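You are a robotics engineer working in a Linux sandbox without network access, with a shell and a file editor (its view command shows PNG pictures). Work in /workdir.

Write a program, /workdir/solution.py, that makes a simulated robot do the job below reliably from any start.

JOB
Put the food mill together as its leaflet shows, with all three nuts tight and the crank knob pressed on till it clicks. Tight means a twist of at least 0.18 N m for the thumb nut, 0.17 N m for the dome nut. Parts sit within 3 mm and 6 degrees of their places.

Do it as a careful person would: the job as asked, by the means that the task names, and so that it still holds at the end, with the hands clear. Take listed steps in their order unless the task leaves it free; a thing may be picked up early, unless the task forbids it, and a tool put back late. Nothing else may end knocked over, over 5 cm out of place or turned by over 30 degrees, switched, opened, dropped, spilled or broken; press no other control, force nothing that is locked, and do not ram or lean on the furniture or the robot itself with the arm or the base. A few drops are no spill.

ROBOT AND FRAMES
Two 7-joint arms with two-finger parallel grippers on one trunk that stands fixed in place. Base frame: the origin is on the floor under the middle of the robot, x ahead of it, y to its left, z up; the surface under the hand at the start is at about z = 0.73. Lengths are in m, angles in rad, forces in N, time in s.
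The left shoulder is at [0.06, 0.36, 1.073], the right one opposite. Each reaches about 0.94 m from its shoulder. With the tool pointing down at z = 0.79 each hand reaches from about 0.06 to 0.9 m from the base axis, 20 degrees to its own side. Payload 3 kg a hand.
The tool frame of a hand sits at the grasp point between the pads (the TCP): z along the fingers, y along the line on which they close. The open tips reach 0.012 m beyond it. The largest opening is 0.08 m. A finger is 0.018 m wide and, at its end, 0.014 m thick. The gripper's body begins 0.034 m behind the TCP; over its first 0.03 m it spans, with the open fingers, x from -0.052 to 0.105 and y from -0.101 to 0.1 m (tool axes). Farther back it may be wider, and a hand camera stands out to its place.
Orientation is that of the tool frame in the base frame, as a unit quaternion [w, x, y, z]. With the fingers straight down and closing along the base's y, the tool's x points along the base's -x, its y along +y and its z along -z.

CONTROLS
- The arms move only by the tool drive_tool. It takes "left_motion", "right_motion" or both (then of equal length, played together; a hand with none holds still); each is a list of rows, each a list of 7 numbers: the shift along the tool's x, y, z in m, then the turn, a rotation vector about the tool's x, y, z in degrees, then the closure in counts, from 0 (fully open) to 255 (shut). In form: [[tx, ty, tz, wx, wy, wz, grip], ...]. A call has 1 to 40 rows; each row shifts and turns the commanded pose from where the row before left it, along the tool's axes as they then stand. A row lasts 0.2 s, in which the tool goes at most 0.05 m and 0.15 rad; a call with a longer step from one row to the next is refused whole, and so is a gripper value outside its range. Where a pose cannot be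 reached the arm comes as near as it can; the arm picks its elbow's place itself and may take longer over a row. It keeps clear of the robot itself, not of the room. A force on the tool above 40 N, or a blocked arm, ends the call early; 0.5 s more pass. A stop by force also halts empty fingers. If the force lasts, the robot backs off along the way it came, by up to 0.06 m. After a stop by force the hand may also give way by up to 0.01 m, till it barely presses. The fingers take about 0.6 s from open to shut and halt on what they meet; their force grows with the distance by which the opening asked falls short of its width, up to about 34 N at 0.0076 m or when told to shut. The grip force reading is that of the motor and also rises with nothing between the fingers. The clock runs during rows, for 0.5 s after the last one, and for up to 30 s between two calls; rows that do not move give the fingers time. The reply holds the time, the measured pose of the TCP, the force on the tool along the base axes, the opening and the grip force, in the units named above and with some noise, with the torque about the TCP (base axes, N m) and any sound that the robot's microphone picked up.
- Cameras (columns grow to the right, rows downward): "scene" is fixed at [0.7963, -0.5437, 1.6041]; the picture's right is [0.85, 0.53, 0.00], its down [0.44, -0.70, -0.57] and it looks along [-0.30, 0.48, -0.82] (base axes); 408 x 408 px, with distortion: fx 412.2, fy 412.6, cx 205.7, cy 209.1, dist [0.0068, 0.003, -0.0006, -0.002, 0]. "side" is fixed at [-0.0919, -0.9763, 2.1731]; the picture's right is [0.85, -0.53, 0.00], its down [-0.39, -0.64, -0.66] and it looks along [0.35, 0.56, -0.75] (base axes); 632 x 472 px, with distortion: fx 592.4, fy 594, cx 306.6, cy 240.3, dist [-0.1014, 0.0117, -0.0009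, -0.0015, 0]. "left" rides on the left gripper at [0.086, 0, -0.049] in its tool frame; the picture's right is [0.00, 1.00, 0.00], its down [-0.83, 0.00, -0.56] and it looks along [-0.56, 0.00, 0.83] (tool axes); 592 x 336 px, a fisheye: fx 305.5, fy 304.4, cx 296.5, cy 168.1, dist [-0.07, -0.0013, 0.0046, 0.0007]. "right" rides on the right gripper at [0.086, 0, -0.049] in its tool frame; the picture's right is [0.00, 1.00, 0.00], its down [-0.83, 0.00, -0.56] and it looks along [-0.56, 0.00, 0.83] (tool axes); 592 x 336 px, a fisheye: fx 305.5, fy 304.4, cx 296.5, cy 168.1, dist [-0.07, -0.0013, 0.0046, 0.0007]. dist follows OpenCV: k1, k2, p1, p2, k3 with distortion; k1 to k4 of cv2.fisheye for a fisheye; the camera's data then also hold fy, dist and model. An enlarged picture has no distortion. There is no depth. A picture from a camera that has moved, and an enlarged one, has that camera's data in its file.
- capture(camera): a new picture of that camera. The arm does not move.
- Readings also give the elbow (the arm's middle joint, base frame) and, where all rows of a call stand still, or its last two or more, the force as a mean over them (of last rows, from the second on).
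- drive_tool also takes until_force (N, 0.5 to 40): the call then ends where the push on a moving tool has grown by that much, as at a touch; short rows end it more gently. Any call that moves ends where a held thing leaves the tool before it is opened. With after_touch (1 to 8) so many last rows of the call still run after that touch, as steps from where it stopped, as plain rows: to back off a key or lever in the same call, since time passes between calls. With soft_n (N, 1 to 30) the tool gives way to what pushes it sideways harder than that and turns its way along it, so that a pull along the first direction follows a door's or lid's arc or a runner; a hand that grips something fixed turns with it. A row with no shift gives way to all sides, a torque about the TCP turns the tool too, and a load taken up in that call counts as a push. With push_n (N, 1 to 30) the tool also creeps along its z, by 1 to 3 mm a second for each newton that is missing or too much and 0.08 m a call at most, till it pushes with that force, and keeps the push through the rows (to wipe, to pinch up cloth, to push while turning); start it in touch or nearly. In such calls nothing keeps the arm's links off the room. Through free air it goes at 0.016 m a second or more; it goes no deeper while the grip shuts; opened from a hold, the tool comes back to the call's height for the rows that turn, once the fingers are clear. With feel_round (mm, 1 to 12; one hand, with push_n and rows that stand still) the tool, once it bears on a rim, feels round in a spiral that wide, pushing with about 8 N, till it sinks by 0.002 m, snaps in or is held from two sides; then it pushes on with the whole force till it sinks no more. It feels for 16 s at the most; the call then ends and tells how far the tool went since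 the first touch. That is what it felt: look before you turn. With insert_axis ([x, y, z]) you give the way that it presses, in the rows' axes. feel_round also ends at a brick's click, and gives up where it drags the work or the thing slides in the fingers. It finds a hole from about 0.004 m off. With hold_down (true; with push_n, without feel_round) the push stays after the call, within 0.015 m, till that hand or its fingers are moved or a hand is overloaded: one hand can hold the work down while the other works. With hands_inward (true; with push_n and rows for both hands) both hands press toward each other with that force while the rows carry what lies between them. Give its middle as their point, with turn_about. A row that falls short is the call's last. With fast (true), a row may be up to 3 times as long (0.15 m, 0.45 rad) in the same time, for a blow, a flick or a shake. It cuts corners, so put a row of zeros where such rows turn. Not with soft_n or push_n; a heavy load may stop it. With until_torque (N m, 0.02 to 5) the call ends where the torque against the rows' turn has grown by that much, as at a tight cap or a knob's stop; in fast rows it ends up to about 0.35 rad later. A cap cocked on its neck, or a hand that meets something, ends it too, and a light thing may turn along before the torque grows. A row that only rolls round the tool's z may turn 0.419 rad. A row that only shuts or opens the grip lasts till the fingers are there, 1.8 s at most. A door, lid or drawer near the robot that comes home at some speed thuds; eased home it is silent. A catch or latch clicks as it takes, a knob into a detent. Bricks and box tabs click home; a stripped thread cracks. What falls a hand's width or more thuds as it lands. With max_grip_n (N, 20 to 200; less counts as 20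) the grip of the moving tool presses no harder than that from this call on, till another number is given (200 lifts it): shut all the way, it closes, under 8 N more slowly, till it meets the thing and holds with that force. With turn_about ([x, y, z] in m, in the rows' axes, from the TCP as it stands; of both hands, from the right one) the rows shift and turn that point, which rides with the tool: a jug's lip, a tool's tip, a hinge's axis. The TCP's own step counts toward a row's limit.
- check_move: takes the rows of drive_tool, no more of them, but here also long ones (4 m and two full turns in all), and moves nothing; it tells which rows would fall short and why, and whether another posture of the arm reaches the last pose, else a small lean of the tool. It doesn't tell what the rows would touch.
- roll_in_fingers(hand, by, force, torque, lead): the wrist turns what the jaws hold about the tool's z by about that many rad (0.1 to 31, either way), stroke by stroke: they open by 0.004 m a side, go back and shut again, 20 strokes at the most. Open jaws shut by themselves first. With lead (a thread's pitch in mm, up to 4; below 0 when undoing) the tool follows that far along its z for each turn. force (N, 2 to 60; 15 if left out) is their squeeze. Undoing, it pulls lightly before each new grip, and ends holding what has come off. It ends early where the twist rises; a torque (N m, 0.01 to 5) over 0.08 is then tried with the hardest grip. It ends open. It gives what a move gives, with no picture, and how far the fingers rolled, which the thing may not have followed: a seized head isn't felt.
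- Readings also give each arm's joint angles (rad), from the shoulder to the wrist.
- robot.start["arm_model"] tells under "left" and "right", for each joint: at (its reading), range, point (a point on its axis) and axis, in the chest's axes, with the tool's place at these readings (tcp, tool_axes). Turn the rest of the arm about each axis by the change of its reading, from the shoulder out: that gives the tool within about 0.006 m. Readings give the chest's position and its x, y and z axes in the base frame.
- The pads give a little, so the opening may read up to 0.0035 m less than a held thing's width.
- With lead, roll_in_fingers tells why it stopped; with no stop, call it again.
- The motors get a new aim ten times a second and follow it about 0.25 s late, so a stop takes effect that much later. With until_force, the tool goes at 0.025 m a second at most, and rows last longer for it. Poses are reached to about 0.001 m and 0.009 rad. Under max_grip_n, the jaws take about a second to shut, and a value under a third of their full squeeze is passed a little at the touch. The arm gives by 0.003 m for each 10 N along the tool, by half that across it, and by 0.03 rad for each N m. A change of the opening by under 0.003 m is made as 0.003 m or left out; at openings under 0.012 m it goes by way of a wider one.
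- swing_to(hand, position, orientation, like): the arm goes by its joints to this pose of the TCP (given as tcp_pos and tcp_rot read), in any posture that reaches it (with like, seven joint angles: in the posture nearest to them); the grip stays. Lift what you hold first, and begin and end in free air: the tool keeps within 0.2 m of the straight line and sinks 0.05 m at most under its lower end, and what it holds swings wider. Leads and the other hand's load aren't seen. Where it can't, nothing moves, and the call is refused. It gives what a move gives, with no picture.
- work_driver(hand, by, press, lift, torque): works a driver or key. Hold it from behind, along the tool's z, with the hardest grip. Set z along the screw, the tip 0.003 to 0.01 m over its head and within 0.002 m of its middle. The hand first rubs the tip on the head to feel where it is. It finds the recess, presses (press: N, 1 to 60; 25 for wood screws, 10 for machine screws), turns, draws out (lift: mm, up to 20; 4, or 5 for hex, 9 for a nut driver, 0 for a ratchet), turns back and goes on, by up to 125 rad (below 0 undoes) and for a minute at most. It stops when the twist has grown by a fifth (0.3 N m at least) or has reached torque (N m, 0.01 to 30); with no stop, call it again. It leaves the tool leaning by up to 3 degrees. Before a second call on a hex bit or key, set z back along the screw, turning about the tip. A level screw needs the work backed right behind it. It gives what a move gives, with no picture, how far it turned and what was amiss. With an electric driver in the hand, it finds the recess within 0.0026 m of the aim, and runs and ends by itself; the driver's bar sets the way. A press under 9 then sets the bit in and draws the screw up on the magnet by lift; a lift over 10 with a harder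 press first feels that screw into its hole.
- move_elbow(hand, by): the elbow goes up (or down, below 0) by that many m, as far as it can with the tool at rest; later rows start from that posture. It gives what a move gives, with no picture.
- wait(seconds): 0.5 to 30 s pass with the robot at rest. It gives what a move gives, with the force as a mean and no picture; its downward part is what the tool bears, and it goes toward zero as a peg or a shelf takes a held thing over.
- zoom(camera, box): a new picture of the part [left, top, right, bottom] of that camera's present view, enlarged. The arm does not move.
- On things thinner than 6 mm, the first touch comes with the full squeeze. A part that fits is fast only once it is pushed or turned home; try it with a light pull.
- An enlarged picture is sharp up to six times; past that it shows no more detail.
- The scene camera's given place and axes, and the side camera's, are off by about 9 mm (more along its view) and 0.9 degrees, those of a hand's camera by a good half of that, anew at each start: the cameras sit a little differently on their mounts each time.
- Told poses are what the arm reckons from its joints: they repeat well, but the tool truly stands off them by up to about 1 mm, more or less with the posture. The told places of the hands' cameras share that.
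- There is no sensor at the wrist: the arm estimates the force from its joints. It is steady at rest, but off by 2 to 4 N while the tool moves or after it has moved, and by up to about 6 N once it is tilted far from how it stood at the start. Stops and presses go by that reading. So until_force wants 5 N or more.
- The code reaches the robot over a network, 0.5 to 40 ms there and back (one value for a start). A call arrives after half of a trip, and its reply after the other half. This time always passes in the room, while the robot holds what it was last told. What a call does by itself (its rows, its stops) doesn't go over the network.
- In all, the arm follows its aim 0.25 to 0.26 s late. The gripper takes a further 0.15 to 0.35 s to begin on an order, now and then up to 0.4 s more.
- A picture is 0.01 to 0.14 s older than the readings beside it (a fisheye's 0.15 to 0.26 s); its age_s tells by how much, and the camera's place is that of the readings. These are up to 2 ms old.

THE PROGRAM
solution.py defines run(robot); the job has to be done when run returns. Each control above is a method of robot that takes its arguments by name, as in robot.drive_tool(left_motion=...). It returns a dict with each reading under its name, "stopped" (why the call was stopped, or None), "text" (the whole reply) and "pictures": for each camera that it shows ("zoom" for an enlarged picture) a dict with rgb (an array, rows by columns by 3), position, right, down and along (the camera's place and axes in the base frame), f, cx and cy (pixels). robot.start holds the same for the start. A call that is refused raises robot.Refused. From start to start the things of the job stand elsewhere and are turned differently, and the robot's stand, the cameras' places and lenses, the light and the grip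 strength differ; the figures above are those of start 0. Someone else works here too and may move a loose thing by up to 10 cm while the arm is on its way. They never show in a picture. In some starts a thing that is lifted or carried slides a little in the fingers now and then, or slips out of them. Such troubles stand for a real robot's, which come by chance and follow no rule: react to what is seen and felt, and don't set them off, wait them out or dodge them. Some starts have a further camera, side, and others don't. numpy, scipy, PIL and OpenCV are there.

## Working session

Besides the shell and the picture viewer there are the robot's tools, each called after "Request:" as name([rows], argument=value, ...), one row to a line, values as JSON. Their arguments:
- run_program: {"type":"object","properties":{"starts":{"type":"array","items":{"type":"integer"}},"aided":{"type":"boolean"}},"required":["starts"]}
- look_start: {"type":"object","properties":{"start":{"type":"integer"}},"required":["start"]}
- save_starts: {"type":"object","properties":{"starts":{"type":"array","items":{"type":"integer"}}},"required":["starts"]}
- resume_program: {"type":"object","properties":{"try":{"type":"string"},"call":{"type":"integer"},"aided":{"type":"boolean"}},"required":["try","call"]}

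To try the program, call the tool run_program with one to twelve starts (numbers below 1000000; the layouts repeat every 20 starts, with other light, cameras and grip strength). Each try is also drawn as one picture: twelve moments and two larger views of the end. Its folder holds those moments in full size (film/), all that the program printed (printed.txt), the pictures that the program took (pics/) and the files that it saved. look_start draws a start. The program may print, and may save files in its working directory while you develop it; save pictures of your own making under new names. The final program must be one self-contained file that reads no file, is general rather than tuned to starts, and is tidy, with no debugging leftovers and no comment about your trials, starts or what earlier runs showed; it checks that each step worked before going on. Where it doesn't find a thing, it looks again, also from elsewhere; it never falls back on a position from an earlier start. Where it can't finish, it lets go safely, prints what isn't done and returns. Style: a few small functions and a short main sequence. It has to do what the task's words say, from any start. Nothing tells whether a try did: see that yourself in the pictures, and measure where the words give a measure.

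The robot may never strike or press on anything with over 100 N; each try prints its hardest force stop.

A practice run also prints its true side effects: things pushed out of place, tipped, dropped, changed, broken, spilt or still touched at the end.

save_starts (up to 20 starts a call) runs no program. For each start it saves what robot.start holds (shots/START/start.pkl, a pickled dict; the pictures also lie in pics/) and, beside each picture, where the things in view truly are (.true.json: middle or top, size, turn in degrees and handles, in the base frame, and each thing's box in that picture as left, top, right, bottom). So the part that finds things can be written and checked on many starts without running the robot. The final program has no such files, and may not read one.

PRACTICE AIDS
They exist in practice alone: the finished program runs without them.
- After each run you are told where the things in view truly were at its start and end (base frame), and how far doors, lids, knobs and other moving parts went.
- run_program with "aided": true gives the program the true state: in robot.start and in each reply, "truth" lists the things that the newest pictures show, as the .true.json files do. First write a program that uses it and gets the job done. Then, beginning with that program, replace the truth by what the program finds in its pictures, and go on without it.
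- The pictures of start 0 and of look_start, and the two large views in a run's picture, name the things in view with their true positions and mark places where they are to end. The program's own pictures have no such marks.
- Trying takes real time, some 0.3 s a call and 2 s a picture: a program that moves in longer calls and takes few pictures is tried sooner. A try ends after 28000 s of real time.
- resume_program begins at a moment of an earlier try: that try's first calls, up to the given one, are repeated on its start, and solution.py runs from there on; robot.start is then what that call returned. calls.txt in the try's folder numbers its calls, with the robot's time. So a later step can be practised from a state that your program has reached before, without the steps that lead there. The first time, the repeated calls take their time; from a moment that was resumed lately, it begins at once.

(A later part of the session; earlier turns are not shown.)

```bash
cd /workdir && sed -n 420,960p solution.py
```

```text
    return grid(steps, steps, steps)


def best_fit(shape, poses, views, offsets, tries=6, **options):
    """The best pose among those near the given ones, and the share of its edges that are there."""
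    def rank(pose, score):
        return lowest(shape, pose) > TABLE - 6, score

    found = search(shape, poses, views, offsets, 1.1, options.get('screens', ()))
    starts = sorted(found, key=lambda pair: rank(pair[1], pair[0]))[-tries:]
    return max((refine(shape, pose, views, 2.5, 0.5, **options) for _, pose in starts), key=lambda fit: rank(*fit))


# ---------------------------------------------------------------- the hands

CAMERA = shift(86, 0, -49) @ turn(y=-34.25) @ turn(z=90)
TRAVEL = 955.0
FINGER_EDGES = [((8.84, 9.43, -4.49), (8.74, 9.47, 9.20)), ((8.73, 8.05, -4.73), (-8.42, 7.99, -4.85)),
                ((-8.91, 8.71, -4.42), (-8.48, 0.59, -4.41)), ((7.62, 9.66, 11.88), (6.57, 0.66, 12.50)),
                ((9.15, 8.12, -5.21), (10.36, 17.74, -21.62)), ((-9.06, 8.20, -5.13), (-9.92, 15.02, -17.06)),
                ((8.88, 15.96, -5.21), (10.20, 23.90, -19.11)), ((8.78, 14.29, -4.64), (9.09, 14.00, 9.09)),
                ((-8.64, -0.01, -4.75), (-8.69, -0.06, 1.67))]


def hand_blocks(opening):
    """Boxes round the fingers, the body, the camera and the wrist, in the tool frame."""
    gap = opening / 2
    finger = [(-9, 9, gap, gap + 14.5, -5, 12), (-10.5, 10.5, gap + 8, gap + 21, -13, -5),
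              (-10.5, 10.5, gap + 12, gap + 27, -34, -13)]
    mirrored = [(x0, x1, -y1, -y0, z0, z1) for x0, x1, y0, y1, z0, z1 in finger]
    return np.array(finger + mirrored + [(-21, 21, -101, 101, -105, -34), (-52, -21, -16, 16, -80, -44),
                                         (72, 106, -14, 14, -80, -43), (21, 80, -6, 6, -100, -62),
                                         (-48, 48, -48, 48, -220, -105), (-27, 27, -85, 85, -105, -65)])


def tool_pose(place, yaw, pitch=0.0):
    """Fingers down. At yaw 0 the camera is on the robot's side; a positive pitch raises it."""
    return shift(*place) @ turn(z=yaw) @ turn(y=pitch) @ DOWN


def viewpoint(point, yaw, pitch, distance):
    """The tool's pose that puts the point in the middle of the camera's picture."""
    tool = tool_pose((0, 0, 0), yaw, pitch)
    return placed(tool, point - moved(tool @ CAMERA, (0, 0, distance)))


def gaps(tool, opening, points, approach=0):
    """How far each point is from each box of the hand, as it comes along its fingers to that pose; below 0 inside."""
    blocks, local = hand_blocks(opening)[:, None], moved(inv(tool), points)
    local = local[(local[:, 2] < 25) & (abs(local[:, :2]) < 120).all(1)]
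    beyond = np.maximum(blocks[..., 0::2] - (0, 0, approach) - local, local - blocks[..., 1::2])
    return norm(beyond.clip(0), axis=2) + beyond.max(2).clip(max=0)


class Hand:
    """One arm with its gripper and its camera."""

    def __init__(self, robot, side):
        self.robot, self.side, self.grip, self.mount = robot, side, 0, CAMERA
        self.sign = 1 if side == 'left' else -1
        self.shoulder = np.array([60, 360 * self.sign, 1073])
        self.home = tool_pose((330, 620 * self.sign, 1100), 0)
        self.load, self.clicked = None, False
        self.read(robot.start)
        self.posture = list(self.joints)

    def read(self, reply):
        w, *xyz = reply[self.side + '_tcp_rot']
        self.pose = shift(*np.multiply(reply[self.side + '_tcp_pos'], 1000))
        self.pose[:3, :3] = Rotation.from_quat([*xyz, w]).as_matrix()
        self.opening, self.stopped = reply[self.side + '_opening'] * 1000, reply.get('stopped')
        self.joints = reply[self.side + '_joint angles']
        self.clicked |= any(sound in str(reply.get('heard')) for sound in ('snap', 'click'))
        return reply

    def yaw_and_lean(self, pose):
        """A tool's orientation as a yaw within the wrist's range, followed by a lean."""
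        lean, least = rotvec(tipping(-UP, pose[:3, 2])), -180 - 65 * self.sign
        return (rotvec(turn(*-lean) @ pose @ DOWN)[2] - least) % 360 + least, lean

    def rows(self, poses, stride, sweep):
        """The rows of drive_tool that lead through the poses."""
        path = [self.pose]
        for start, goal in zip([self.pose, *poses], poses):
            (yaw0, lean0), (yaw1, lean1) = self.yaw_and_lean(start), self.yaw_and_lean(goal)
            way = goal[:3, 3] - start[:3, 3]
            if abs(yaw1 - yaw0) > 350:
                yaw1 -= 360 * np.sign(yaw1 - yaw0)
            count = int(max(norm(way) / stride, (abs(yaw1 - yaw0) + norm(lean1 - lean0)) / sweep)) + 1
            for part in np.arange(1, count + 1) / count:
                path.append(shift(*start[:3, 3] + part * way) @ turn(*lean0 + part * (lean1 - lean0))
                            @ turn(z=yaw0 + part * (yaw1 - yaw0)) @ DOWN)
        steps = [inv(a) @ b for a, b in zip(path, path[1:])]
        return [[*(step[:3, 3] / 1000).tolist(), *rotvec(step).tolist(), self.grip] for step in steps]

    def still(self, count):
        return [[0, 0, 0, 0, 0, 0, self.grip]] * count

    def drive(self, rows, **guards):
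        for first in range(0, len(rows), 40):
            self.read(self.robot.drive_tool(**{self.side + '_motion': rows[first:first + 40]}, **guards))
            if self.stopped:
                if self.load and 'left the tool' in self.stopped:
                    raise Trouble(f'the {self.load.part.name} has slipped out of the fingers')
                return

    def move(self, *poses, stride=35.0, **guards):
        self.drive(self.rows(poses, stride, 8) + self.still(3), **guards)

    def feel(self, goal):
        """Moves slowly, and stops at a touch."""
        self.move(goal, stride=2, until_force=7)

    def push(self, way, force, **options):
        self.drive(self.still(4), push_n=force, insert_axis=(way @ self.pose[:3, :3]).tolist(), **options)

    def open(self, width):
        self.grip = int(np.clip(255 * (1 - width / 80), 0, 255))
        self.drive(self.still(1))

    def roll(self, by, torque):
        self.read(self.robot.roll_in_fingers(hand=self.side, by=by, force=15, torque=torque, lead=1))
        self.grip = int(255 * (1 - self.opening / 80))

    def route(self, *goals, height=TRAVEL):
        """The way through the goals: each time up, across at the height or above, and down."""
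        poses = []
        for start, goal in zip([self.pose, *goals], goals):
            poses += [shift(z=max(0, height - pose[2, 3])) @ pose for pose in (start, goal)] + [goal]
        return poses

    def arrives(self, goal):
        """Travels to the goal over the top of things, and tells whether the arm got there."""
        hang = max(0, moved(self.load.held, self.load.part.shape.points)[:, 2].max() - 40) if self.load else 0
        self.move(*self.route(goal, height=TRAVEL + hang))
        if not self.stopped and apart(self.pose, goal) > 5:
            self.move(goal)
        return not self.stopped and apart(self.pose, goal) < 5

    def travel(self, goal):
        if not self.arrives(goal):
            raise Trouble(f'the {self.side} hand did not get where it was sent')

    def park(self):
        """Goes home, and there takes up its first posture again. A cramped arm swings there by its joints."""
        if apart(self.pose, self.home) < 20:
            return
        if not self.arrives(self.home):
            self.move(shift(z=80) @ self.pose)
        if self.pose[2, 3] > TRAVEL:
            with suppress(self.robot.Refused):
                self.read(self.robot.swing_to(hand=self.side, position=(self.home[:3, 3] / 1000).tolist(),
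                                              orientation=[0, 0, 1, 0], like=self.posture))
        if apart(self.pose, self.home) > 20:
            raise Trouble(f'the {self.side} hand did not get home')

    def stretch(self, pose):
        """How far the wrist is from the shoulder with the tool at that pose."""
        x, y, z = (self.shoulder - pose[:3, 3]) @ pose[:3, :3]
        return np.hypot(np.hypot(x, y) - 88, z + 210)

    def bearing(self, pose):
        x, y, _ = pose[:3, 3] - self.shoulder
        return np.degrees(np.arctan2(y, x))

    def reaches(self, *goals):
        if max(map(self.stretch, goals)) > 712:
            return False
        rows = self.rows(self.route(*goals), 400, 90)
        return 'would fall short' not in self.robot.check_move(**{self.side + '_motion': rows})['text']

    def awkward(self, tool):
        """A cost for poses near the ends of the arm's reach and of its wrist's range."""
        yaw = (self.bearing(tool) - self.yaw_and_lean(tool)[0]) * self.sign
        return abs(yaw - 10) / 40 + max(0, abs(yaw - 45) - 125) / 4 + max(0, self.stretch(tool) - 685) ** 2 / 50

    def crowding(self, tool, opening, obstacles):
        """A cost for all that the hand and the forearm come too near to, at that pose and on the way in."""
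        margins = np.array([3] * 6 + [10] * 6)[:, None]
        cost = ((1 - gaps(tool, opening, obstacles, 50) / margins).clip(0) ** 2).max(0).sum()
        backward = moved(tipping(-UP, tool[:3, 2]) @ turn(z=self.bearing(tool)), (-88, 0, 0))
        wrist = moved(tool, (0, 0, -210)) + backward
        corners = moved(tool, np.concatenate([grid(*box.reshape(3, 2)) for box in hand_blocks(opening)[6:]]))
        low = min(corners[:, 2].min(), wrist[2] - 65)
        by_forearm = obstacles[norm((obstacles - wrist)[:, :2], axis=1) < 165, 2].max(initial=0)
        cost += (1 - norm(obstacles - wrist, axis=1) / 80).clip(0).sum() + 0.8 * max(0, by_forearm + 60 - wrist[2])
        return cost + 10 * max(0, TABLE + 5 - low)

    def zoom(self, column, row, half):
        half = int(np.clip(half, 45, 168))
        left = int(np.clip(column - half, 0, 592 - 2 * half))
        top = int(np.clip(row - half, 0, 336 - 2 * half))
        reply = self.robot.zoom(camera=self.side, box=[left, top, left + 2 * half, top + 2 * half])
        picture = reply['pictures']['zoom']
        left, _, right = np.linalg.svd(np.transpose([picture['right'], picture['down'], picture['along']]))
        self.pose[:3, :3] = left @ right @ CAMERA[:3, :3].T
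        return picture

    def look(self, point, radius):
        """An enlarged picture of what lies within the radius of the point."""
        local = moved(inv(self.pose @ self.mount), point)
        off = np.arctan2(norm(local[:2]), local[2])
        column, row = (296, 168) + 305 * off * (1 - 0.07 * off ** 2) * unit(local[:2])
        picture = self.zoom(column, row, 320 * np.arctan(radius / norm(local)))
        fingers = [block(*box + np.tile((-0.6, 0.6), 3)) for box in hand_blocks(self.opening)[:7]]
        screens = [moved(self.pose, np.concatenate(fingers))]
        if self.load and norm(point - self.pose[:3, 3]) > 40:
            screens.append(moved(self.pose @ self.load.held, self.load.part.shape.faces))
        return View(picture, self.pose @ self.mount, screens)

    def calibrate(self):
        """Finds how the camera sits on its mount, from the edges of the open fingers."""
        finger = np.array(FINGER_EDGES) + (0, self.opening / 2, 0)
        fingers = Shape(wires=[*finger, *finger * (1, -1, 1)], spacing=0.7)
        views = [View(self.zoom(296 + side * 145, 281, 55), CAMERA) for side in (-1, 1)]
        steps = np.arange(-14, 14.1, 1.5)
        guesses = [search(fingers, [np.eye(4)], views, grid(steps, steps, steps), blur)[0][1] for blur in (0.5, 0.8, 1.2)]
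        pose, share = max((refine(fingers, guess, views, 1.5, 0.15, (1e-7,) * 6) for guess in guesses),
                          key=lambda fit: fit[1])
        self.mount = inv(pose) @ CAMERA
        return share


# ---------------------------------------------------------------- the survey of the bench

CORNER, CELL, CELLS = np.array([200, -480]), 2.0, (380, 520)
HEIGHTS = np.r_[728:790:3, 791:1005:5]


def from_plan(view, z):
    """The homography from the bench's plan at height z to the picture."""
    lens = np.array([[view.focal, 0, view.middle[0]], [0, view.focal, view.middle[1]], [0, 0, 1]])
    return lens @ view.camera[:3, :3].T @ np.c_[(0, CELL, 0), (CELL, 0, 0), (*CORNER, z) - view.eye]


def agreement(views):
    """For each height and each cell of the plan, how well the pictures agree on a pattern there."""
    layers = []
    for view in views:
        grey = cv2.GaussianBlur(np.log(view.rgb.mean(2, dtype=np.float32) + 15), (0, 0), 1.2)
        detail = grey - cv2.GaussianBlur(grey, (0, 0), 3.5)
        detail /= np.sqrt(cv2.GaussianBlur(detail ** 2, (0, 0), 3) + 0.015 ** 2)
        layers.append(np.dstack([detail, detail ** 2, np.ones_like(detail)]) * view.clear[..., None])
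    scores = []
    for z in HEIGHTS:
        total, squares, count = cv2.split(sum(
            cv2.warpPerspective(layer, from_plan(view, z), CELLS[::-1], flags=cv2.INTER_LINEAR | cv2.WARP_INVERSE_MAP)
            for view, layer in zip(views, layers)))
        scores.append(cv2.GaussianBlur((total ** 2 - squares) / np.maximum(count * (count - 1), 12), (0, 0), 1.5))
    return np.array(scores)


def point_cloud(views):
    """Patches where the pictures agree best along their rays, and do not show bare wood behind."""
    scores = agreement(views)
    kept = scores > 0.25
    k, i, j = np.nonzero(kept)
    points = np.c_[CORNER + CELL * np.c_[i, j], HEIGHTS[k]]
    shown, best, wood = 0, 0, 0
    for view in views:
        rivals = reduce(np.maximum, (cv2.warpPerspective(score, from_plan(view, z), view.rgb.shape[1::-1])
                                     for score, z in zip(scores, HEIGHTS)))
        layers = np.dstack([view.clear, rivals, cv2.erode(view.tint('wood'), np.ones((7, 7)))])
        clear, rival, bare = sample(layers, view.pixels(points)).T
        shown, best, wood = shown + clear, best + clear * (scores[kept] > 0.9 * rival), wood + clear * bare
    kept[k, i, j] = (shown > 3.5) & (best >= 0.75 * shown) & (wood < 0.5)
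    patches = ndimage.label(kept, np.ones((3, 3, 3)))[0][k, i, j]
    return points[(patches > 0) & (np.bincount(patches)[patches] > 12 + (points[:, 2] - 780).clip(0))]


def surfaces(views):
    """Points on the bare white top, on the bare boards that lie on it, and all over those boards and their ribs."""
    plan = grid(np.arange(200, 840, 4), np.arange(-440, 560, 4), (0,)).reshape(160, -1, 3)
    wood, white = (ndimage.binary_opening(votes(views, [view.tint(tint) for view in views], plan + z * UP).T > 0.75)
                   for tint, z in (('wood', BOARD), ('white', TABLE)))
    patches = ndimage.label(white)[0]
    white &= np.bincount(patches.ravel())[patches] > 300
    top, boards, fits = np.zeros(wood.shape, np.uint8), np.zeros(wood.shape, np.uint8), []
    cv2.fillConvexPoly(top, cv2.convexHull(cv2.findNonZero(np.uint8(white))), 1)
    for outline in cv2.findContours(np.uint8(wood) & top, cv2.RETR_EXTERNAL, 1)[0]:
        (column, row), size, yaw = cv2.minAreaRect(outline)
        if min(size) > 15:
            cv2.fillConvexPoly(boards, np.int32(cv2.boxPoints(((column, row), np.add(size, 1), yaw)).round()), 1)
        if min(size) > 60:
            poses = [shift(*plan[round(row), round(column)] + BOARD * UP) @ turn(z=way - yaw) for way in range(0, 360, 90)]
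            steps = np.arange(-30, 31, 1.5)
            fits.append(best_fit(PARTS_BOARD, poses, views, grid(steps, steps, (0,)), 2, stiff=LEVEL))
    ribs = np.concatenate([np.zeros((0, 3)), *[moved(pose, PARTS_BOARD.points) for pose, share in fits if share > 0.45]])
    return plan[white] + TABLE * UP, plan[wood & (boards > 0)] + BOARD * UP, np.r_[plan[boards > 0] + BOARD * UP, ribs]


def votes(views, masks, points):
    """For each point the share of the pictures showing it in which it falls on the mask."""
    found, shown = sum(sample(np.dstack([mask * view.clear, view.clear]), view.pixels(points))
                       for view, mask in zip(views, masks)).T
    return found / np.maximum(shown, 3.5)


def rests_like(part, pose):
    """The poses that the part may have if it lies about there, either way round."""
    tolerance = 23 if part is paddle_rotor else 180 if part.round or part is hopper else 13
    return [placed(rest, pose[:3, 3]) for rest in part.rests
            if angle(abs(unit(rest[:2, 0]) @ unit(pose[:2, 0])), 1) <= tolerance]


def likely_places(part, views, things, step):
    """The places on the bench where the pictures have the part's colour and some edges."""
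    lows = [lowest(part.shape, rest) for rest in part.rests]
    heights = np.arange(min(part.floors) - max(lows), max(part.floors) - min(lows) + 5, 9)
    places = grid(np.arange(210, 830, step), np.arange(-440, 500, step), heights)
    if part is hopper:
        return places
    if not part.small:
        places = places[cKDTree(things).query(places)[0] < (45 if part is paddle_rotor else 16)]
    masks = [(cv2.blur(view.tint(part.tint), (19, 19)) > 0.3)
             & (cv2.blur(norm(view.field(1), axis=2), (23, 23)) > 0.06) for view in views]
    return places[votes(views, masks, places) > 0.6]


def facing(views, place):
    """The pictures that show the place best."""
    around = place + grid((-50, 0, 50), (-50, 0, 50), (0,))
    return sorted(views, key=lambda view: norm(view.eye - place) / 100 - sample(view.clear, view.pixels(around)).sum())[:5]


def tinted(part, pose, views, offsets=np.zeros(3)):
    """How well the pictures have the part's colour at that pose, or with each of the offsets."""
    masks = [view.tint(part.tint) for view in views]
    core = moved(pose, 0.8 * part.shape.points[::len(part.shape.points) // 40])
    return np.minimum(1, 0.3 + votes(views, masks, core + offsets[..., None, :]).mean(0))


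def plausible(part, pose, views):
    """How well the part at that pose agrees with the pictures' colours and with lying on the bench."""
    low = lowest(part.shape, pose)
    return 1 if part is hopper else tinted(part, pose, views) * np.interp(low, (716, 724, 752, 766), (0.5, 1, 1, 0.5))


def sightings(part, views, things, emptied):
    """The poses at which the survey may show the part, the likeliest first."""
    step = 3.5 + part.shape.radius / 25
    places = likely_places(part, views, things, step)
    tiles, rough = places[:, :2] // 110, []
    for tile in np.unique(tiles, axis=0):
        some = places[(tiles == tile).all(1)]
        middle = some.mean(0)
        rough += search(part.shape, [placed(sketch, middle) for sketch in part.sketches], facing(views, middle),
                        some - middle, 0.5 * step)
    if part.small:
        rough = [search(part.shape, [placed(sketch, pose[:3, 3]) for sketch in part.sketches],
                        facing(views, pose[:3, 3]), cube(4.5, 1.5), 0.8)[0] for pose in distinct(rough, emptied)[:40]]
    elif part is not hopper:
        fits = [refine(part.shape, pose, facing(views, pose[:3, 3]), step, 0.8) for pose in distinct(rough, emptied)[:20]]
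        rough = [(share * plausible(part, pose, views), pose) for pose, share in fits]
    found = []
    for pose in distinct(rough, emptied)[:8 if part.shape.radius < 50 else 3]:
        pose, share = best_fit(part.shape, [pose, *rests_like(part, pose)], facing(views, pose[:3, 3]),
                               cube(1.5 * step, step / 2), 3)
        found.append((share * plausible(part, pose, views), pose))
    return distinct(found, emptied)


def distinct(scored, taken, spacing=17):
    """The best of the scored poses at each place that is not taken."""
    poses = []
    for _, pose in sorted(scored, key=lambda pair: -pair[0]):
        if all(norm(pose[:2, 3] - other[:2, 3]) > spacing for other in [*poses, *taken]):
            poses.append(pose)
    return poses


def columns(points):
    """The points, thinned out, and the space under them."""
    points = np.concatenate([points[points[:, 2] - drop > BOARD * (drop > 0)] - (0, 0, drop) for drop in range(0, 260, 14)])
    return points[np.unique(points // (4, 4, 4), axis=0, return_index=True)[1]]


# ---------------------------------------------------------------- what the robot knows

class Bench:
    """The two hands, the latest survey, and the mill with the parts that are on it."""

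    def __init__(self, robot):
        self.hands = self.right, self.left = Hand(robot, 'right'), Hand(robot, 'left')
        self.mill, self.fitted, self.misses = None, {hopper: np.eye(4)}, []
        self.turns = itertools.cycle((0, 10, 20, 5, 15))  # so that a second look is not the same as the first

    def use(self, hand):
        """Gets the other hand out of the way, and unwinds this one's shoulder, which creeps on with each trip."""
        (self.left if hand is self.right else self.right).park()
        if abs(hand.joints[0]) > 1.4 and not hand.load:
            hand.park()
        return hand

    def survey(self):
        """Looks at the whole bench from all round, for the boards and for all that stands up."""
        self.views, self.emptied, self.sighted = [], [], {}
        for hand in sorted(self.hands, key=lambda hand: hand.side):
            middle = np.array([550, 65 + 165 * self.use(hand).sign, TABLE])
            if not hand.load:
                hand.open(80)
            for yaw in (215, 145, 75, 5, -65):
                hand.move(*hand.route(viewpoint(middle, -hand.sign * yaw, 10, 520)))
                self.views.append(hand.look(middle, 1000))
                self.views[-1].blank_out(self.screens())
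        self.bare_top, self.bare_boards, self.boards = surfaces(self.views)
        cloud = point_cloud(self.views)
        by_board = cKDTree(self.boards[:, :2]).query(cloud[:, :2])[0] < 6
        self.things = cloud[cloud[:, 2] > np.where(by_board, BOARD, TABLE) + 7.5]
        if paddle_rotor not in self.fitted:  # its thin, mirroring shaft does not show in the cloud
            self.things = np.concatenate([self.things, moved(self.sightings(paddle_rotor)[0], ROTOR.points)])

    def sightings(self, part):
        if part not in self.sighted:
            self.sighted[part] = sightings(part, self.views, self.things, self.emptied)
        return self.sighted[part]

    def forget(self, part, pose):
        """Notes that the part no longer lies there."""
        self.things = self.without(part, pose)
        self.emptied.append(pose)

    def without(self, part, pose):
        return self.things[cKDTree(moved(pose, part.shape.points)).query(self.things)[0] > 12]

    def obstacles(self, place, part=None, pose=None):
        """Points on all things near the place, except on the part at that pose."""
        points = self.without(part, pose) if part else self.things
        if self.mill is not None:
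            local = moved(inv(self.mill), points)
            points = np.concatenate([points[norm(local[:, :2], axis=1) > 118], self.mill_points(part)])
        points = np.concatenate([columns(points[norm(points[:, :2] - place[:2], axis=1) < 330]), self.boards])
        return points[norm(points[:, :2] - place[:2], axis=1) < 330]

    def mill_points(self, but=None):
        return np.concatenate([moved(self.mill @ pose, part.shape.points)
                               for part, pose in self.fitted.items() if part is not but])

    def screens(self, *but):
        return [moved(self.mill @ pose, part.shape.faces) for part, pose in self.fitted.items()
                if part not in but and self.mill is not None]

    def refine_mill(self, guess, views):
        shape = BARRED_HOPPER if cross_bar in self.fitted else HOPPER
        return refine(shape, guess, views, 3, 0.5, LEVEL, self.screens(hopper, cross_bar))

    def seat(self, part):
        """Where the part belongs, as its host now stands."""
        return self.mill @ self.fitted[part.host] @ inv(part.host.seat) @ part.seat


# ---------------------------------------------------------------- looking closely

def in_the_way(obstacles, eye, place, radius):
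    """How many points of other things stand between the eye and a thing of that radius at the place."""
    along = (obstacles - place) @ unit(eye - place)
    aside = norm(np.cross(obstacles - place, unit(eye - place)), axis=1)
    return ((along > radius) & (aside < 25 * (1 - along / norm(eye - place)) + 5)).sum()


def two_views(bench, hand, pose, radius, *details):
    """Pictures of the place from two sides, each followed by those of the details (place and radius)."""
    place, obstacles = pose[:3, 3], bench.obstacles(pose[:3, 3])
    options = []
    for yaw, further in grid(hand.bearing(pose) + next(bench.turns) + np.arange(-150, 181, 30), (0, 90)):
        tool = viewpoint(place, yaw, 5, (330 if radius > 45 else 210) + further)
        blocked = min(15, in_the_way(obstacles, (tool @ CAMERA)[:3, 3], place, radius))
        options.append((hand.awkward(tool) + hand.crowding(shift(z=-20) @ tool, 80, obstacles) + further / 15 + blocked, tool))
    views, sides = [], []
    for cost, tool in sorted(options, key=lambda option: option[0]):
        if cost < 45 and all(65 < angle(tool[:3, 1], side) for side in sides) and bench.use(hand).reaches(tool):
            hand.travel(tool)
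            views += [hand.look(*detail) for detail in [(place, radius), *details]]
            sides.append(tool[:3, 1])
            if len(sides) == 2:
                return views
    raise Trouble('the camera cannot get a good view')


def fit_near(part, guess, views, screens):
    """The best pose of the part near the guess, in any way that it may lie, and the share of its edges that are there."""
    poses, offsets = [guess, *rests_like(part, guess)], cube(15, 3)
    colour = tinted(part, guess, views * 2, offsets)
    rough = search(part.shape, poses[::3], views, offsets[colour > colour.max() - 0.2], 2, screens)
    tries = len(poses) if part.shape.radius < 50 else 12
    fits = [best_fit(part.shape, [placed(pose, start[:3, 3]) for pose in poses], views, cube(4.5, 1.5), tries, screens=screens)
            for start in distinct(rough, [], 5)[:3]]
    return max(fits, key=lambda fit: fit[1])


def inspect(bench, part, guess):
    """Measures how a loose part lies near the guess. Gives its pose, the share of its edges seen, and the pictures."""
    hand = bench.right if bench.right.stretch(placed(DOWN, guess[:3, 3])) < 700 else bench.left
    views = two_views(bench, hand, guess, part.shape.radius + 20)
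    pose, share = fit_near(part, guess, views, bench.screens(part) if apart(guess, bench.mill) < 220 else ())
    if part.round:
        x, y, z = pose[:3, 2]
        pose = placed(turn(z=np.degrees(np.arctan2(y, x))) @ turn(y=angle(UP, (x, y, z))), pose[:3, 3])
    return pose, share, views


def locate(bench, part, last_seen):
    """Finds a loose part: where it was last seen, else where the survey shows it, else by a new survey."""
    def guesses():
        if last_seen is not None:
            yield last_seen
        else:
            yield from bench.sightings(part)[:2]
        bench.survey()
        yield from bench.sightings(part)[:5]

    for guess in guesses():
        with suppress(Trouble):
            pose, share, views = inspect(bench, part, guess)
            if share > 0.6 and tinted(part, pose, views * 2) > 0.5 and lowest(part.shape, pose) > TABLE - 8:
                return pose, views
    raise Trouble(f'the {part.name} is nowhere to be seen')


def look_at_mill(bench, part):
    """Measures the hopper anew. Gives the pictures, which also show the part's seat closely."""
    for attempt in range(3):
        if attempt:
            bench.mill = None
            bench.survey()
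        if bench.mill is None:
            bench.mill = bench.sightings(hopper)[0]
        detail = bench.seat(part)[:3, 3], np.clip(part.shape.radius + 12, 45, 75)
        views = two_views(bench, bench.right, bench.mill @ shift(-10, 0, 120), 140, detail)
        level = placed(tipping(bench.mill[:3, 2], UP) @ bench.mill, (*bench.mill[:2, 3], TABLE))
        steps = np.arange(-18, 19, 2)
        _, rough = search(HOPPER, [level @ turn(z=yaw) for yaw in range(-12, 13, 2)], views[::2],
                          grid(steps, steps, (0,)), 1.5)[0]
        bench.mill, share = max((bench.refine_mill(guess, views[::2]) for guess in (rough, level)),
                                key=lambda fit: fit[1])
        if share > 0.45:
            return views
    raise Trouble('the hopper is nowhere to be seen')


TURNING = {crank_arm: [paddle_rotor], dome_nut: [paddle_rotor, crank_arm], crank_knob: [crank_arm]}
```

```bash
cd /workdir && sed -n 960,1455p solution.py
```

```text
TURNING = {crank_arm: [paddle_rotor], dome_nut: [paddle_rotor, crank_arm], crank_knob: [crank_arm]}


def look_at_seat(bench, part):
    """Measures the hopper, and what is free to turn under the part's seat. Gives the pictures."""
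    views = look_at_mill(bench, part)
    for turning in TURNING.get(part, []):
        remeasure(bench, turning, views)
    return views


def remeasure(bench, part, views):
    """Notes how a part that has been fitted now stands, and gives that pose."""
    if (pose := measure(bench, part, views)) is None:
        raise Trouble(f'the {part.name} is not on its seat')
    bench.fitted[part] = inv(bench.mill) @ pose
    return pose


def measure(bench, part, views):
    """The pose of a part on the mill, or None if it isn't there."""
    seat, screens = bench.seat(part), bench.screens(part)
    yaws = [0] if part.round else np.arange(-180, 180, 4 * part.fold) / part.fold
    sags = (0, 7) if part is crank_arm else (0,)
    poses = [seat @ inv(part.seat) @ turn(z=yaw) @ part.seat @ turn(y=sag) for yaw, sag in grid(yaws, sags)]
    offsets = grid(np.arange(-3, 4, 1.5), np.arange(-3, 4, 1.5), np.arange(-4.5, part.proud + 7, 1.5))
    pose, share = best_fit(part.shape, poses, views, offsets, 3 * len(sags), screens=screens)
    if part.round:
        pose = placed(tipping(seat[:3, 2], pose[:3, 2]) @ seat, pose[:3, 3])
    if part is sieve_disc:  # the mirroring wall blurs its height, and the bare ledge looks like its rim
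        pose = placed(seat if angle(UP, pose[:3, 2]) < 5 else pose, (*pose[:2, 3], seat[2, 3]))
        _, share = best_fit(HUB, [pose], views, cube(3, 1.5), screens=screens)
    there = share > 0.5 and tinted(part, pose, views) > 0.55
    return pose if there and angle(seat[:3, 2], pose[:3, 2]) < 12 else None


def off_seat(bench, part, pose):
    """How far the part at that pose is from its seat where it meets its host, in the seat's axes."""
    joint = np.array([-part.seat[0, 3] * (part is crank_arm), 0, 0])
    return moved(inv(bench.seat(part)) @ pose, joint) - joint


def in_hand(bench, hand):
    """Measures anew how the load lies in the fingers."""
    part, held = hand.load.part, hand.load.held
    view = hand.look(moved(hand.pose, (10, 0, 18)), min(part.shape.radius + 12, 70))
    hand.drive(hand.still(1))
    if abs(hand.opening - hand.load.width) > 4.5:
        raise Trouble(f'the {part.name} has slipped out of the fingers')
    poses = [hand.pose @ shift(z=7.5) @ turn(y=pitch) @ shift(z=-7.5) @ held for pitch in range(-24, 25, 6)]
    offsets = grid(np.arange(-8, 8.1), [-1, 0, 1], np.arange(-4, 12.1)) @ hand.pose[:3, :3].T
    pose, share = best_fit(part.shape, poses, [view], offsets, 3, screens=bench.screens())
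    if part.round:
        pose = placed(tipping((hand.pose @ held)[:3, 2], pose[:3, 2]) @ hand.pose @ held, pose[:3, 3])
    if share < 0.45:
        raise Trouble(f'the {part.name} cannot be made out in the fingers')
    hand.load.held = inv(hand.pose) @ pose


# ---------------------------------------------------------------- choosing a grip

SPARE = 9  # how much wider than a part the fingers open
PITCHES = -26, 50  # how far the hand can lean with its fingertips on the bench


@dataclass
class Grip:
    """A way to take a part: the tool's pose, and the part's pose in the tool frame."""
    part: Part
    hand: Hand
    tool: np.ndarray
    held: np.ndarray
    width: float
    skew: float
    cant: float
    cost: float


def lowest_tip(tool, opening):
    return moved(tool, grid((-8, 8), (-opening / 2 - 14, opening / 2 + 14), (11.5,)))[:, 2].min()


def grips(bench, hand, part, pose, holds, skews, obstacles):
    """The grips on the part that lie within the hand's reach."""
    floor = lowest(part.shape, pose) + 1
    ledges = bench.boards[(norm(bench.boards - pose[:3, 3], axis=1) < part.shape.radius + 45) & (bench.boards[:, 2] > floor + 2)]
    for (hold, width), skew, cant in itertools.product(holds, skews, (0,) if part.round else (0, -8, 8, -16, 16)):
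        tool = pose @ hold @ turn(y=skew) @ turn(x=cant) @ DOWN @ shift(z=-7.5)
        least = max(0, floor - lowest_tip(tool, width))
        if tool[2, 2] < -0.62 and abs(tool[2, 1]) < 0.3 and hand.stretch(tool) < 712:
            for rise in np.arange(least, 6.5, 3)[:2]:
                raised = shift(z=rise) @ tool
                blocked = -gaps(raised, width + SPARE, ledges, 50).min(initial=0)
                cost = (2 * rise + 25 * blocked + abs(cant) + 30 * abs(tool[2, 1]) + angle(-UP, tool[:3, 2]) / 6
                        + hand.awkward(raised) + hand.crowding(raised, width + SPARE, obstacles))
                yield Grip(part, hand, raised, inv(raised) @ pose, width, skew, cant, cost)


def ways_to_fit(bench, hand, part, pose, obstacles):
    """Grips with which the part can go straight onto the mill: cost, grip, and the tool's pose there."""
    seat, mill = bench.seat(part), bench.mill_points(part)
    found = grips(bench, hand, part, pose, part.holds, range(-part.skew, part.skew + 1, 5), obstacles)
    for grip, yaw in itertools.product(found, np.arange(0, 360, 360 / part.fold)):
        goal = seat @ turn(z=yaw) @ inv(grip.held)
        if hand.stretch(goal) < 712:
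            clear = shift(z=24 * (part is sieve_disc)) @ goal
            crowding = hand.crowding(clear, grip.width + SPARE, mill) / 2
            yield grip.cost + abs(grip.skew) / 2 + hand.awkward(goal) + crowding, grip, goal


def ways_to_lay(bench, hand, part, pose, obstacles):
    """Grips with which the part can be laid down anew, as upright as the hand can turn it."""
    skews = range(-156, 157, 6) if part.round else range(-100, 101, 10)
    for grip in grips(bench, hand, part, pose, [*part.holds, *part.spare_holds], skews, obstacles):
        pitch = np.clip(grip.skew, *PITCHES)
        tilt = angle(UP, (tool_pose((0, 0, 0), 0, pitch) @ turn(x=-grip.cant) @ grip.held)[:3, 2])
        askew = np.interp(tilt, (part.topples / 4, part.topples * 0.7, part.topples, 96, 120), (0, 25, 100, 110, 190))
        yield grip.cost + 40 + abs(pitch) / 6 + askew, grip, None


def free_spots(bench, part, pose):
    """Places with room for the part that are handy for the right hand, each with a cost."""
    radius, spots = part.shape.radius + 18, []
    ribs = bench.boards[bench.boards[:, 2] > BOARD + 4]
    things = cKDTree(np.concatenate([bench.without(part, pose), bench.mill_points(), ribs])[:, :2])
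    for surface, dislike in ((bench.bare_boards, 0), (bench.bare_top, 15)):
        some = surface[(surface[:, :2] % 20 < 4).all(1) & (surface[:, 1] > -250)]
        bare = cKDTree(surface).query_ball_point(some, radius, return_length=True) * 16 / (np.pi * radius ** 2)
        costs = 300 * (0.96 - bare).clip(0) + things.query_ball_point(some[:, :2], radius, return_length=True) / 3
        costs += [3 * bench.right.awkward(placed(DOWN, spot)) for spot in some] + norm(some[:, :2] - (500, 0), axis=1) / 20
        spots += zip(costs + dislike, some)
    return distinct([(-cost, shift(*spot)) for cost, spot in spots], [])


def lay_poses(bench, grip):
    """The tool's poses that lay the part on a free spot where it can be taken up again, the best first."""
    hand, part, pitch, options = grip.hand, grip.part, np.clip(grip.skew, *PITCHES), []
    for rank, spot in enumerate(free_spots(bench, part, grip.tool @ grip.held)[:15]):
        obstacles = bench.obstacles(spot[:3, 3], part, grip.tool @ grip.held)
        for yaw in range(0, 360, 30):
            tool = tool_pose(spot[:3, 3], yaw, pitch) @ turn(x=-grip.cant)
            points = moved(tool @ grip.held, part.shape.points)
            tool = shift(*spot[:3, 3] - (*points[:, :2].mean(0), min(points[:, 2].min(), lowest_tip(tool, grip.width)))) @ tool
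            again = [tool_pose(tool[:3, 3], yaw, np.clip(pitch - grip.skew, *PITCHES))] if part.round else [
                tool @ grip.held @ hold @ DOWN @ shift(z=-7.5) for hold, _ in part.holds]
            costs = [hand.awkward(stop) + hand.crowding(shift(z=4) @ stop, grip.width + SPARE, obstacles)
                     for stop in (tool, *again)]
            options.append((2 * rank + costs[0] + np.mean(costs[1:]), tool))
    return [tool for _, tool in sorted(options, key=lambda option: option[0])[:20]]


def alike(grip, other):
    return grip.hand is other.hand and apart(grip.tool, other.tool) < 12 and norm(rotvec(inv(other.tool) @ grip.tool)) < 18


def plan(bench, part, pose):
    """The best grip and the tool's pose on the mill that it leads to, or None if the part must be laid down anew."""
    obstacles, options = bench.obstacles(pose[:3, 3], part, pose), []
    for hand in bench.hands:
        ways = list(ways_to_lay(bench, hand, part, pose, obstacles))
        if hand is bench.right or part.skew:
            ways += ways_to_fit(bench, hand, part, pose, obstacles)
        options += [(cost + 5 * (hand is bench.left) + 25 * sum(alike(grip, miss) for miss in bench.misses), grip, goal)
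                    for cost, grip, goal in ways]
    failed = []
    for cost, grip, goal in sorted(options, key=lambda option: option[0]):
        if len(failed) > 12 or cost > 300:
            break
        if any(alike(grip, other) for other in failed):
            continue
        if bench.use(grip.hand).reaches(grip.tool @ shift(z=-45), grip.tool):
            if any(grip.hand.reaches(grip.tool, end) for end in (lay_poses(bench, grip) if goal is None else [goal])):
                return grip, goal
        failed.append(grip)
    raise Trouble(f'there is no way to take the {part.name}')


# ---------------------------------------------------------------- handling

def way_out(bench, part, pose):
    """The shift that draws a part on the bench out from under the hopper."""
    away = (pose - bench.mill)[:3, 3] * (1, 1, 0)
    if norm(away) < 60 or pose[2, 3] > TABLE + 100:
        return np.zeros(3)
    above, points = cKDTree(bench.mill_points(part)[:, :2]), moved(pose, part.shape.points)
    return next(step for step in np.outer(np.arange(0, 400, 5), unit(away)) if above.query((points + step)[:, :2])[0].min() > 6)


def pick(bench, grip, views):
    """Takes the part and lifts it."""
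    part, hand, pose = grip.part, grip.hand, grip.tool @ grip.held
    bench.misses.append(grip)
    hand.open(grip.width + SPARE)
    hand.travel(grip.tool @ shift(z=-45))
    view = hand.look(pose[:3, 3], min(part.shape.radius + 8, 70))
    now, _ = refine(part.shape, pose, [*views, view], 2, 0.4)
    _, share = refine(part.shape, now, [view], 1.5, 0.5)
    if share < 0.45:
        raise Trouble(f'the {part.name} has been moved')
    tool = shift(*now[:3, 3] - pose[:3, 3]) @ grip.tool
    hand.move(tool @ shift(z=-22), stride=12, until_force=8)
    hand.feel(tool)
    if apart(hand.pose, tool) > 4:
        raise Trouble(f'the fingers met something on the way to the {part.name}')
    hand.load = replace(grip, tool=hand.pose, held=inv(hand.pose) @ placed(pose, now[:3, 3]))
    hand.open(0)
    bench.forget(part, pose)
    out = shift(*way_out(bench, part, pose)) @ hand.pose
    hand.move(shift(z=8) @ hand.pose, shift(z=8) @ out, shift(z=30) @ out, stride=8)
    in_hand(bench, hand)
    bench.misses.clear()


def release(hand):
    """Opens the fingers and draws them back."""
    hand.open(hand.opening + SPARE + 2)
    hand.load = None
    hand.move(hand.pose @ shift(z=-25), stride=10)
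    hand.move(shift(z=40) @ hand.pose)


def lay_down(hand, tools):
    """Sets the load down at the first of the tool's poses that the arm gets to, and lets go. Gives the load's pose."""
    for tool in tools:
        if hand.reaches(tool) and hand.arrives(shift(z=25) @ tool):
            hand.feel(shift(z=-4) @ tool)
            pose = hand.pose @ hand.load.held
            release(hand)
            return pose
        if hand.stopped:
            break
    raise Trouble(f'the {hand.load.part.name} cannot be laid down')


def recover(bench):
    """After trouble: puts back what is still held, and takes the hands home."""
    for hand in bench.hands[::-1]:
        with suppress(Trouble):
            if hand.load and hand.opening > 2:
                lay_down(hand, [hand.load.tool])
        if hand.load:
            hand.load = None
            hand.open(hand.opening + SPARE)
        if hand.pose[2, 3] < TRAVEL:
            hand.move(hand.pose @ shift(z=-35), stride=8)
            hand.move(shift(z=max(0, TRAVEL - hand.pose[2, 3])) @ hand.pose)
    for hand in bench.hands:
        with suppress(Trouble):
            hand.park()


def hover(bench, hand, way):
    """Carries the load to just over its seat, turned by way, and makes sure that the mill is still there."""
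    part = hand.load.part
    for _ in range(3):
        seat = bench.seat(part) @ way
        hand.travel(seat @ shift(z=part.entry + (80 if part is paddle_rotor else 20)) @ inv(hand.load.held))
        in_hand(bench, hand)
        view = hand.look(moved(bench.mill, (0, 0, 60)), 1000)
        mill, share = bench.refine_mill(bench.mill, [view])
        if share > 0.35 and apart(mill, bench.mill) < 3:
            return seat
        look_at_seat(bench, part)
    raise Trouble('the hopper does not stay in its place')


def lower_disc(bench, hand, seat):
    """Lowers the disc into the bowl as far as the rim lets the hand go."""
    goal, rim = seat @ inv(hand.load.held), bench.mill_points()
    goal = next(shift(z=rise) @ goal for rise in range(90) if gaps(shift(z=rise) @ goal, 30, rim).min(initial=9) > 2.5)
    hand.move(shift(z=12) @ goal, stride=10)
    hand.feel(goal)


def sinks_in(hand, seat):
    """Touches the load down at spots that spiral out from its seat, till it goes in."""
    part, to_tool = hand.load.part, inv(hand.load.held)
    height = part.entry
    for count in range(25):
        aim = seat @ shift(*moved(turn(z=137.5 * count), (0.5 * np.sqrt(count), 0, 0)))
        hand.move(aim @ shift(z=height + 3) @ to_tool, stride=10, until_force=8)
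        hand.feel(aim @ shift(z=-3) @ to_tool)
        height = (inv(seat) @ hand.pose @ hand.load.held)[2, 3]
        if height < part.proud + count / 20:
            return True
        hand.move(shift(z=3) @ hand.pose)
    return False


def set_on(bench, hand, way):
    """Carries the load to the mill and sets it on its seat, turned by way."""
    part = hand.load.part
    for _ in range(3):
        seat = hover(bench, hand, way)
        if part is sieve_disc:
            return lower_disc(bench, hand, seat)
        if sinks_in(hand, seat):
            return
        hand.move(seat @ shift(z=part.entry + 20) @ inv(hand.load.held), stride=8)
        look_at_seat(bench, part)
    raise Trouble(f'the {part.name} does not go onto its seat')


# ---------------------------------------------------------------- fastening

def reach_round(bench, part, pose, yaw):
    """Puts the right hand's open fingers round a part that stands on the mill at that pose. Gives the tool's pose."""
    hand = bench.right
    hold, width = part.holds[0]
    tool = tool_pose((*pose[:2, 3], (bench.seat(part) @ hold)[2, 3] + 9), yaw)
    hand.load = None
    hand.open(width + 12)
    if apart(hand.pose, tool) > 15:
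        bench.use(hand).travel(shift(z=45) @ tool)
        hand.feel(tool)
    hand.move(tool, stride=4)
    return tool


def stroke(hand, tool, by, torque):
    """Turns a nut by so many rad, goes back to the tool's pose, and tells whether the twist rose to the torque."""
    hand.roll(by, torque)
    why = hand.stopped or ''
    if 'nothing' in why:
        raise Trouble('the nut is no longer between the fingers')
    if by > 2:  # over a long turn the hand centres itself on the nut
        tool[:2, 3] = hand.pose[:2, 3]
    hand.move(tool)
    return 'twist' in why


def screw_down(hand, tool, stretch, hard_strokes):
    """Runs a nut down in stretches of so many rad, and tells whether it became tight."""
    if not any(stroke(hand, tool, stretch, 0.21) for _ in range(75 // stretch)):
        return False
    for _ in range(hard_strokes):  # the twist is felt only roughly, so the nut is drawn up till the fingers slip on it
        stroke(hand, tool, 0.8, 0.5)
    return True


def twirl(hand, middle, by):
    """Shuts the fingers on the nut between them, turns it by that angle about a middle yaw, and opens them."""
    place = hand.pose[:3, 3].copy()
    hand.move(tool_pose(place, middle - by / 2))
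    hand.open(0)
    hand.move(tool_pose(place, middle + by / 2))
    hand.open(37)


def tighten_thumb_nut(bench, part, pose):
    hand = bench.right
    tight = screw_down(hand, reach_round(bench, part, pose, hand.bearing(pose) + 100), 5, 2)
    hand.move(shift(z=60) @ hand.pose, stride=15)
    return tight


def crank_stop(bench, aim):
    """A direction near the aim from which the left fingertips can stand in the crank's way, and the tool's pose."""
    axis, mill = placed(np.eye(4), bench.mill[:3, 3]), bench.mill_points()
    ways = aim + np.array([0, -12, 12, -25, 25, -40])
    stops = [(way, axis @ turn(z=way) @ tool_pose((-74, 0, 150), 0, -55)) for way in ways]
    return min(stops, key=lambda stop: bench.left.crowding(stop[1], 0, mill) + abs(stop[0] - aim) / 9)


def stand_at(hand, stop):
    """Puts the fingertips at the stop, with the elbow low to leave the other arm room. Tells whether they are there."""
    hand.travel(stop @ shift(z=-110))
    hand.move(stop, stride=5, until_force=9)
    if not hand.stopped:
        with suppress(hand.robot.Refused):
            hand.read(hand.robot.move_elbow(hand=hand.side, by=-0.12))
        hand.move(stop, stride=5, until_force=9)
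    return apart(hand.pose, stop) < 5


def screw_dome_nut(bench, part, pose):
    """The rotor turns with this nut, so the left hand stops the crank. A second try eases the nut first."""
    right, left, again = bench.right, bench.left, not bench.right.load
    way, stop = crank_stop(bench, left.bearing(bench.mill) + again * (next(bench.turns) - 10))
    detour = tool_pose((560, 260, 1050), way)  # the straight way passes too near the left shoulder
    tool, tight = reach_round(bench, part, pose, way + 208), False
    left.open(0)
    left.travel(detour)
    if stand_at(left, stop):
        for _ in range(8 * again):
            twirl(right, way + 180, 56)
        tight = screw_down(right, tool, 1, 4)
    left.move(left.pose @ shift(z=-110), stride=12)
    left.travel(detour)
    left.park()
    if tight:  # the crank is turned to where the knob is easy to press on
        twirl(right, right.bearing(bench.mill) + 60, (rotvec(bench.mill)[2] - way - 19) % 360 - 180)
    right.move(shift(z=60) @ right.pose, stride=15)
    return tight


def crank_twist(bench):
    """How far the crank is turned against the rotor's square."""
    views = look_at_mill(bench, crank_arm)
    crank, rotor = (remeasure(bench, part, views) for part in (crank_arm, paddle_rotor))
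    return abs((rotvec(inv(rotor) @ crank)[2] + 45) % 90 - 45)


def tighten_dome_nut(bench, part, pose):
    """A crank that is wedged beyond the play of its square jams the nut short of its seat."""
    for _ in range(3):
        if not screw_dome_nut(bench, part, pose):
            return False
        if crank_twist(bench) < 7.3:
            break
        print('The crank is wedged on its square.')
        pose = bench.seat(part)
    return True


def press_knob(bench, part, pose):
    hand = bench.right
    if not hand.load:
        reach_round(bench, part, pose, hand.bearing(pose))
        hand.open(0)
    for force in (12, 15, 18, 21, 24, 27, 30):
        if not hand.clicked:
            hand.push(-pose[:3, 2], force)
    hand.move(shift(z=1.5) @ hand.pose)
    release(hand)
    return hand.clicked


def let_go(bench, part, pose):
    for hand in bench.hands:
        if hand.load:
            release(hand)
    return True


# ---------------------------------------------------------------- the job

def bring(bench, part, last_seen):
    """Takes the part to its seat, laying it down anew on the way if it lies badly. Gives its pose, still held."""
    for _ in range(5):
        pose, views = locate(bench, part, last_seen.get(part))
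        last_seen[part] = pose
        grip, goal = plan(bench, part, pose)
        hand = grip.hand
        pick(bench, grip, views)
        if goal is not None:
            hand.clicked = False
            set_on(bench, hand, inv(bench.seat(part)) @ goal @ grip.held)
            return hand.pose @ hand.load.held
        last_seen[part] = lay_down(hand, lay_poses(bench, hand.load))
    raise Trouble(f'the {part.name} does not come to lie so that it can be fitted')


def fit(bench, part, fasten):
    """Does one step of the leaflet, and tries again until the pictures show the part on its seat."""
    last_seen = {}

    def within(pose, loose, fastened):
        return pose is not None and norm(off_seat(bench, part, pose)) < (loose if fasten is let_go else fastened)

    for attempt in range(7):
        try:
            if attempt or bench.mill is None or part in TURNING:
                views = look_at_seat(bench, part)
            pose = measure(bench, part, views) if attempt else None
            if not within(pose, 4, 10):
                pose = last_seen[part] = bring(bench, part, last_seen)
            fast = fasten(bench, part, pose)
            pose = measure(bench, part, look_at_mill(bench, part))
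            if fast and within(pose, 4, 7):
                bench.fitted[part] = inv(bench.mill) @ pose
                return
            raise Trouble(f'the {part.name} is not yet home')
        except (Trouble, bench.right.robot.Refused) as trouble:
            print(f'Trouble: {trouble}.')
            recover(bench)
    raise Trouble(f'the {part.name} could not be fitted')


STEPS = [(sieve_disc, let_go), (paddle_rotor, let_go), (cross_bar, let_go), (bearing_bush, let_go),
         *[(nut, tighten_thumb_nut) for nut in thumb_nuts],
         (crank_arm, let_go), (dome_nut, tighten_dome_nut), (crank_knob, press_knob)]


def run(robot):
    bench = Bench(robot)
    try:
        for hand in bench.hands:
            hand.calibrate()
        bench.survey()
        for part, fasten in STEPS:
            fit(bench, part, fasten)
        print('The food mill is assembled.')
    except (Trouble, robot.Refused) as trouble:
        print(f'Giving up: {trouble}. Not fitted:', ', '.join(part.name for part, _ in STEPS if part not in bench.fitted))
    recover(bench)
```

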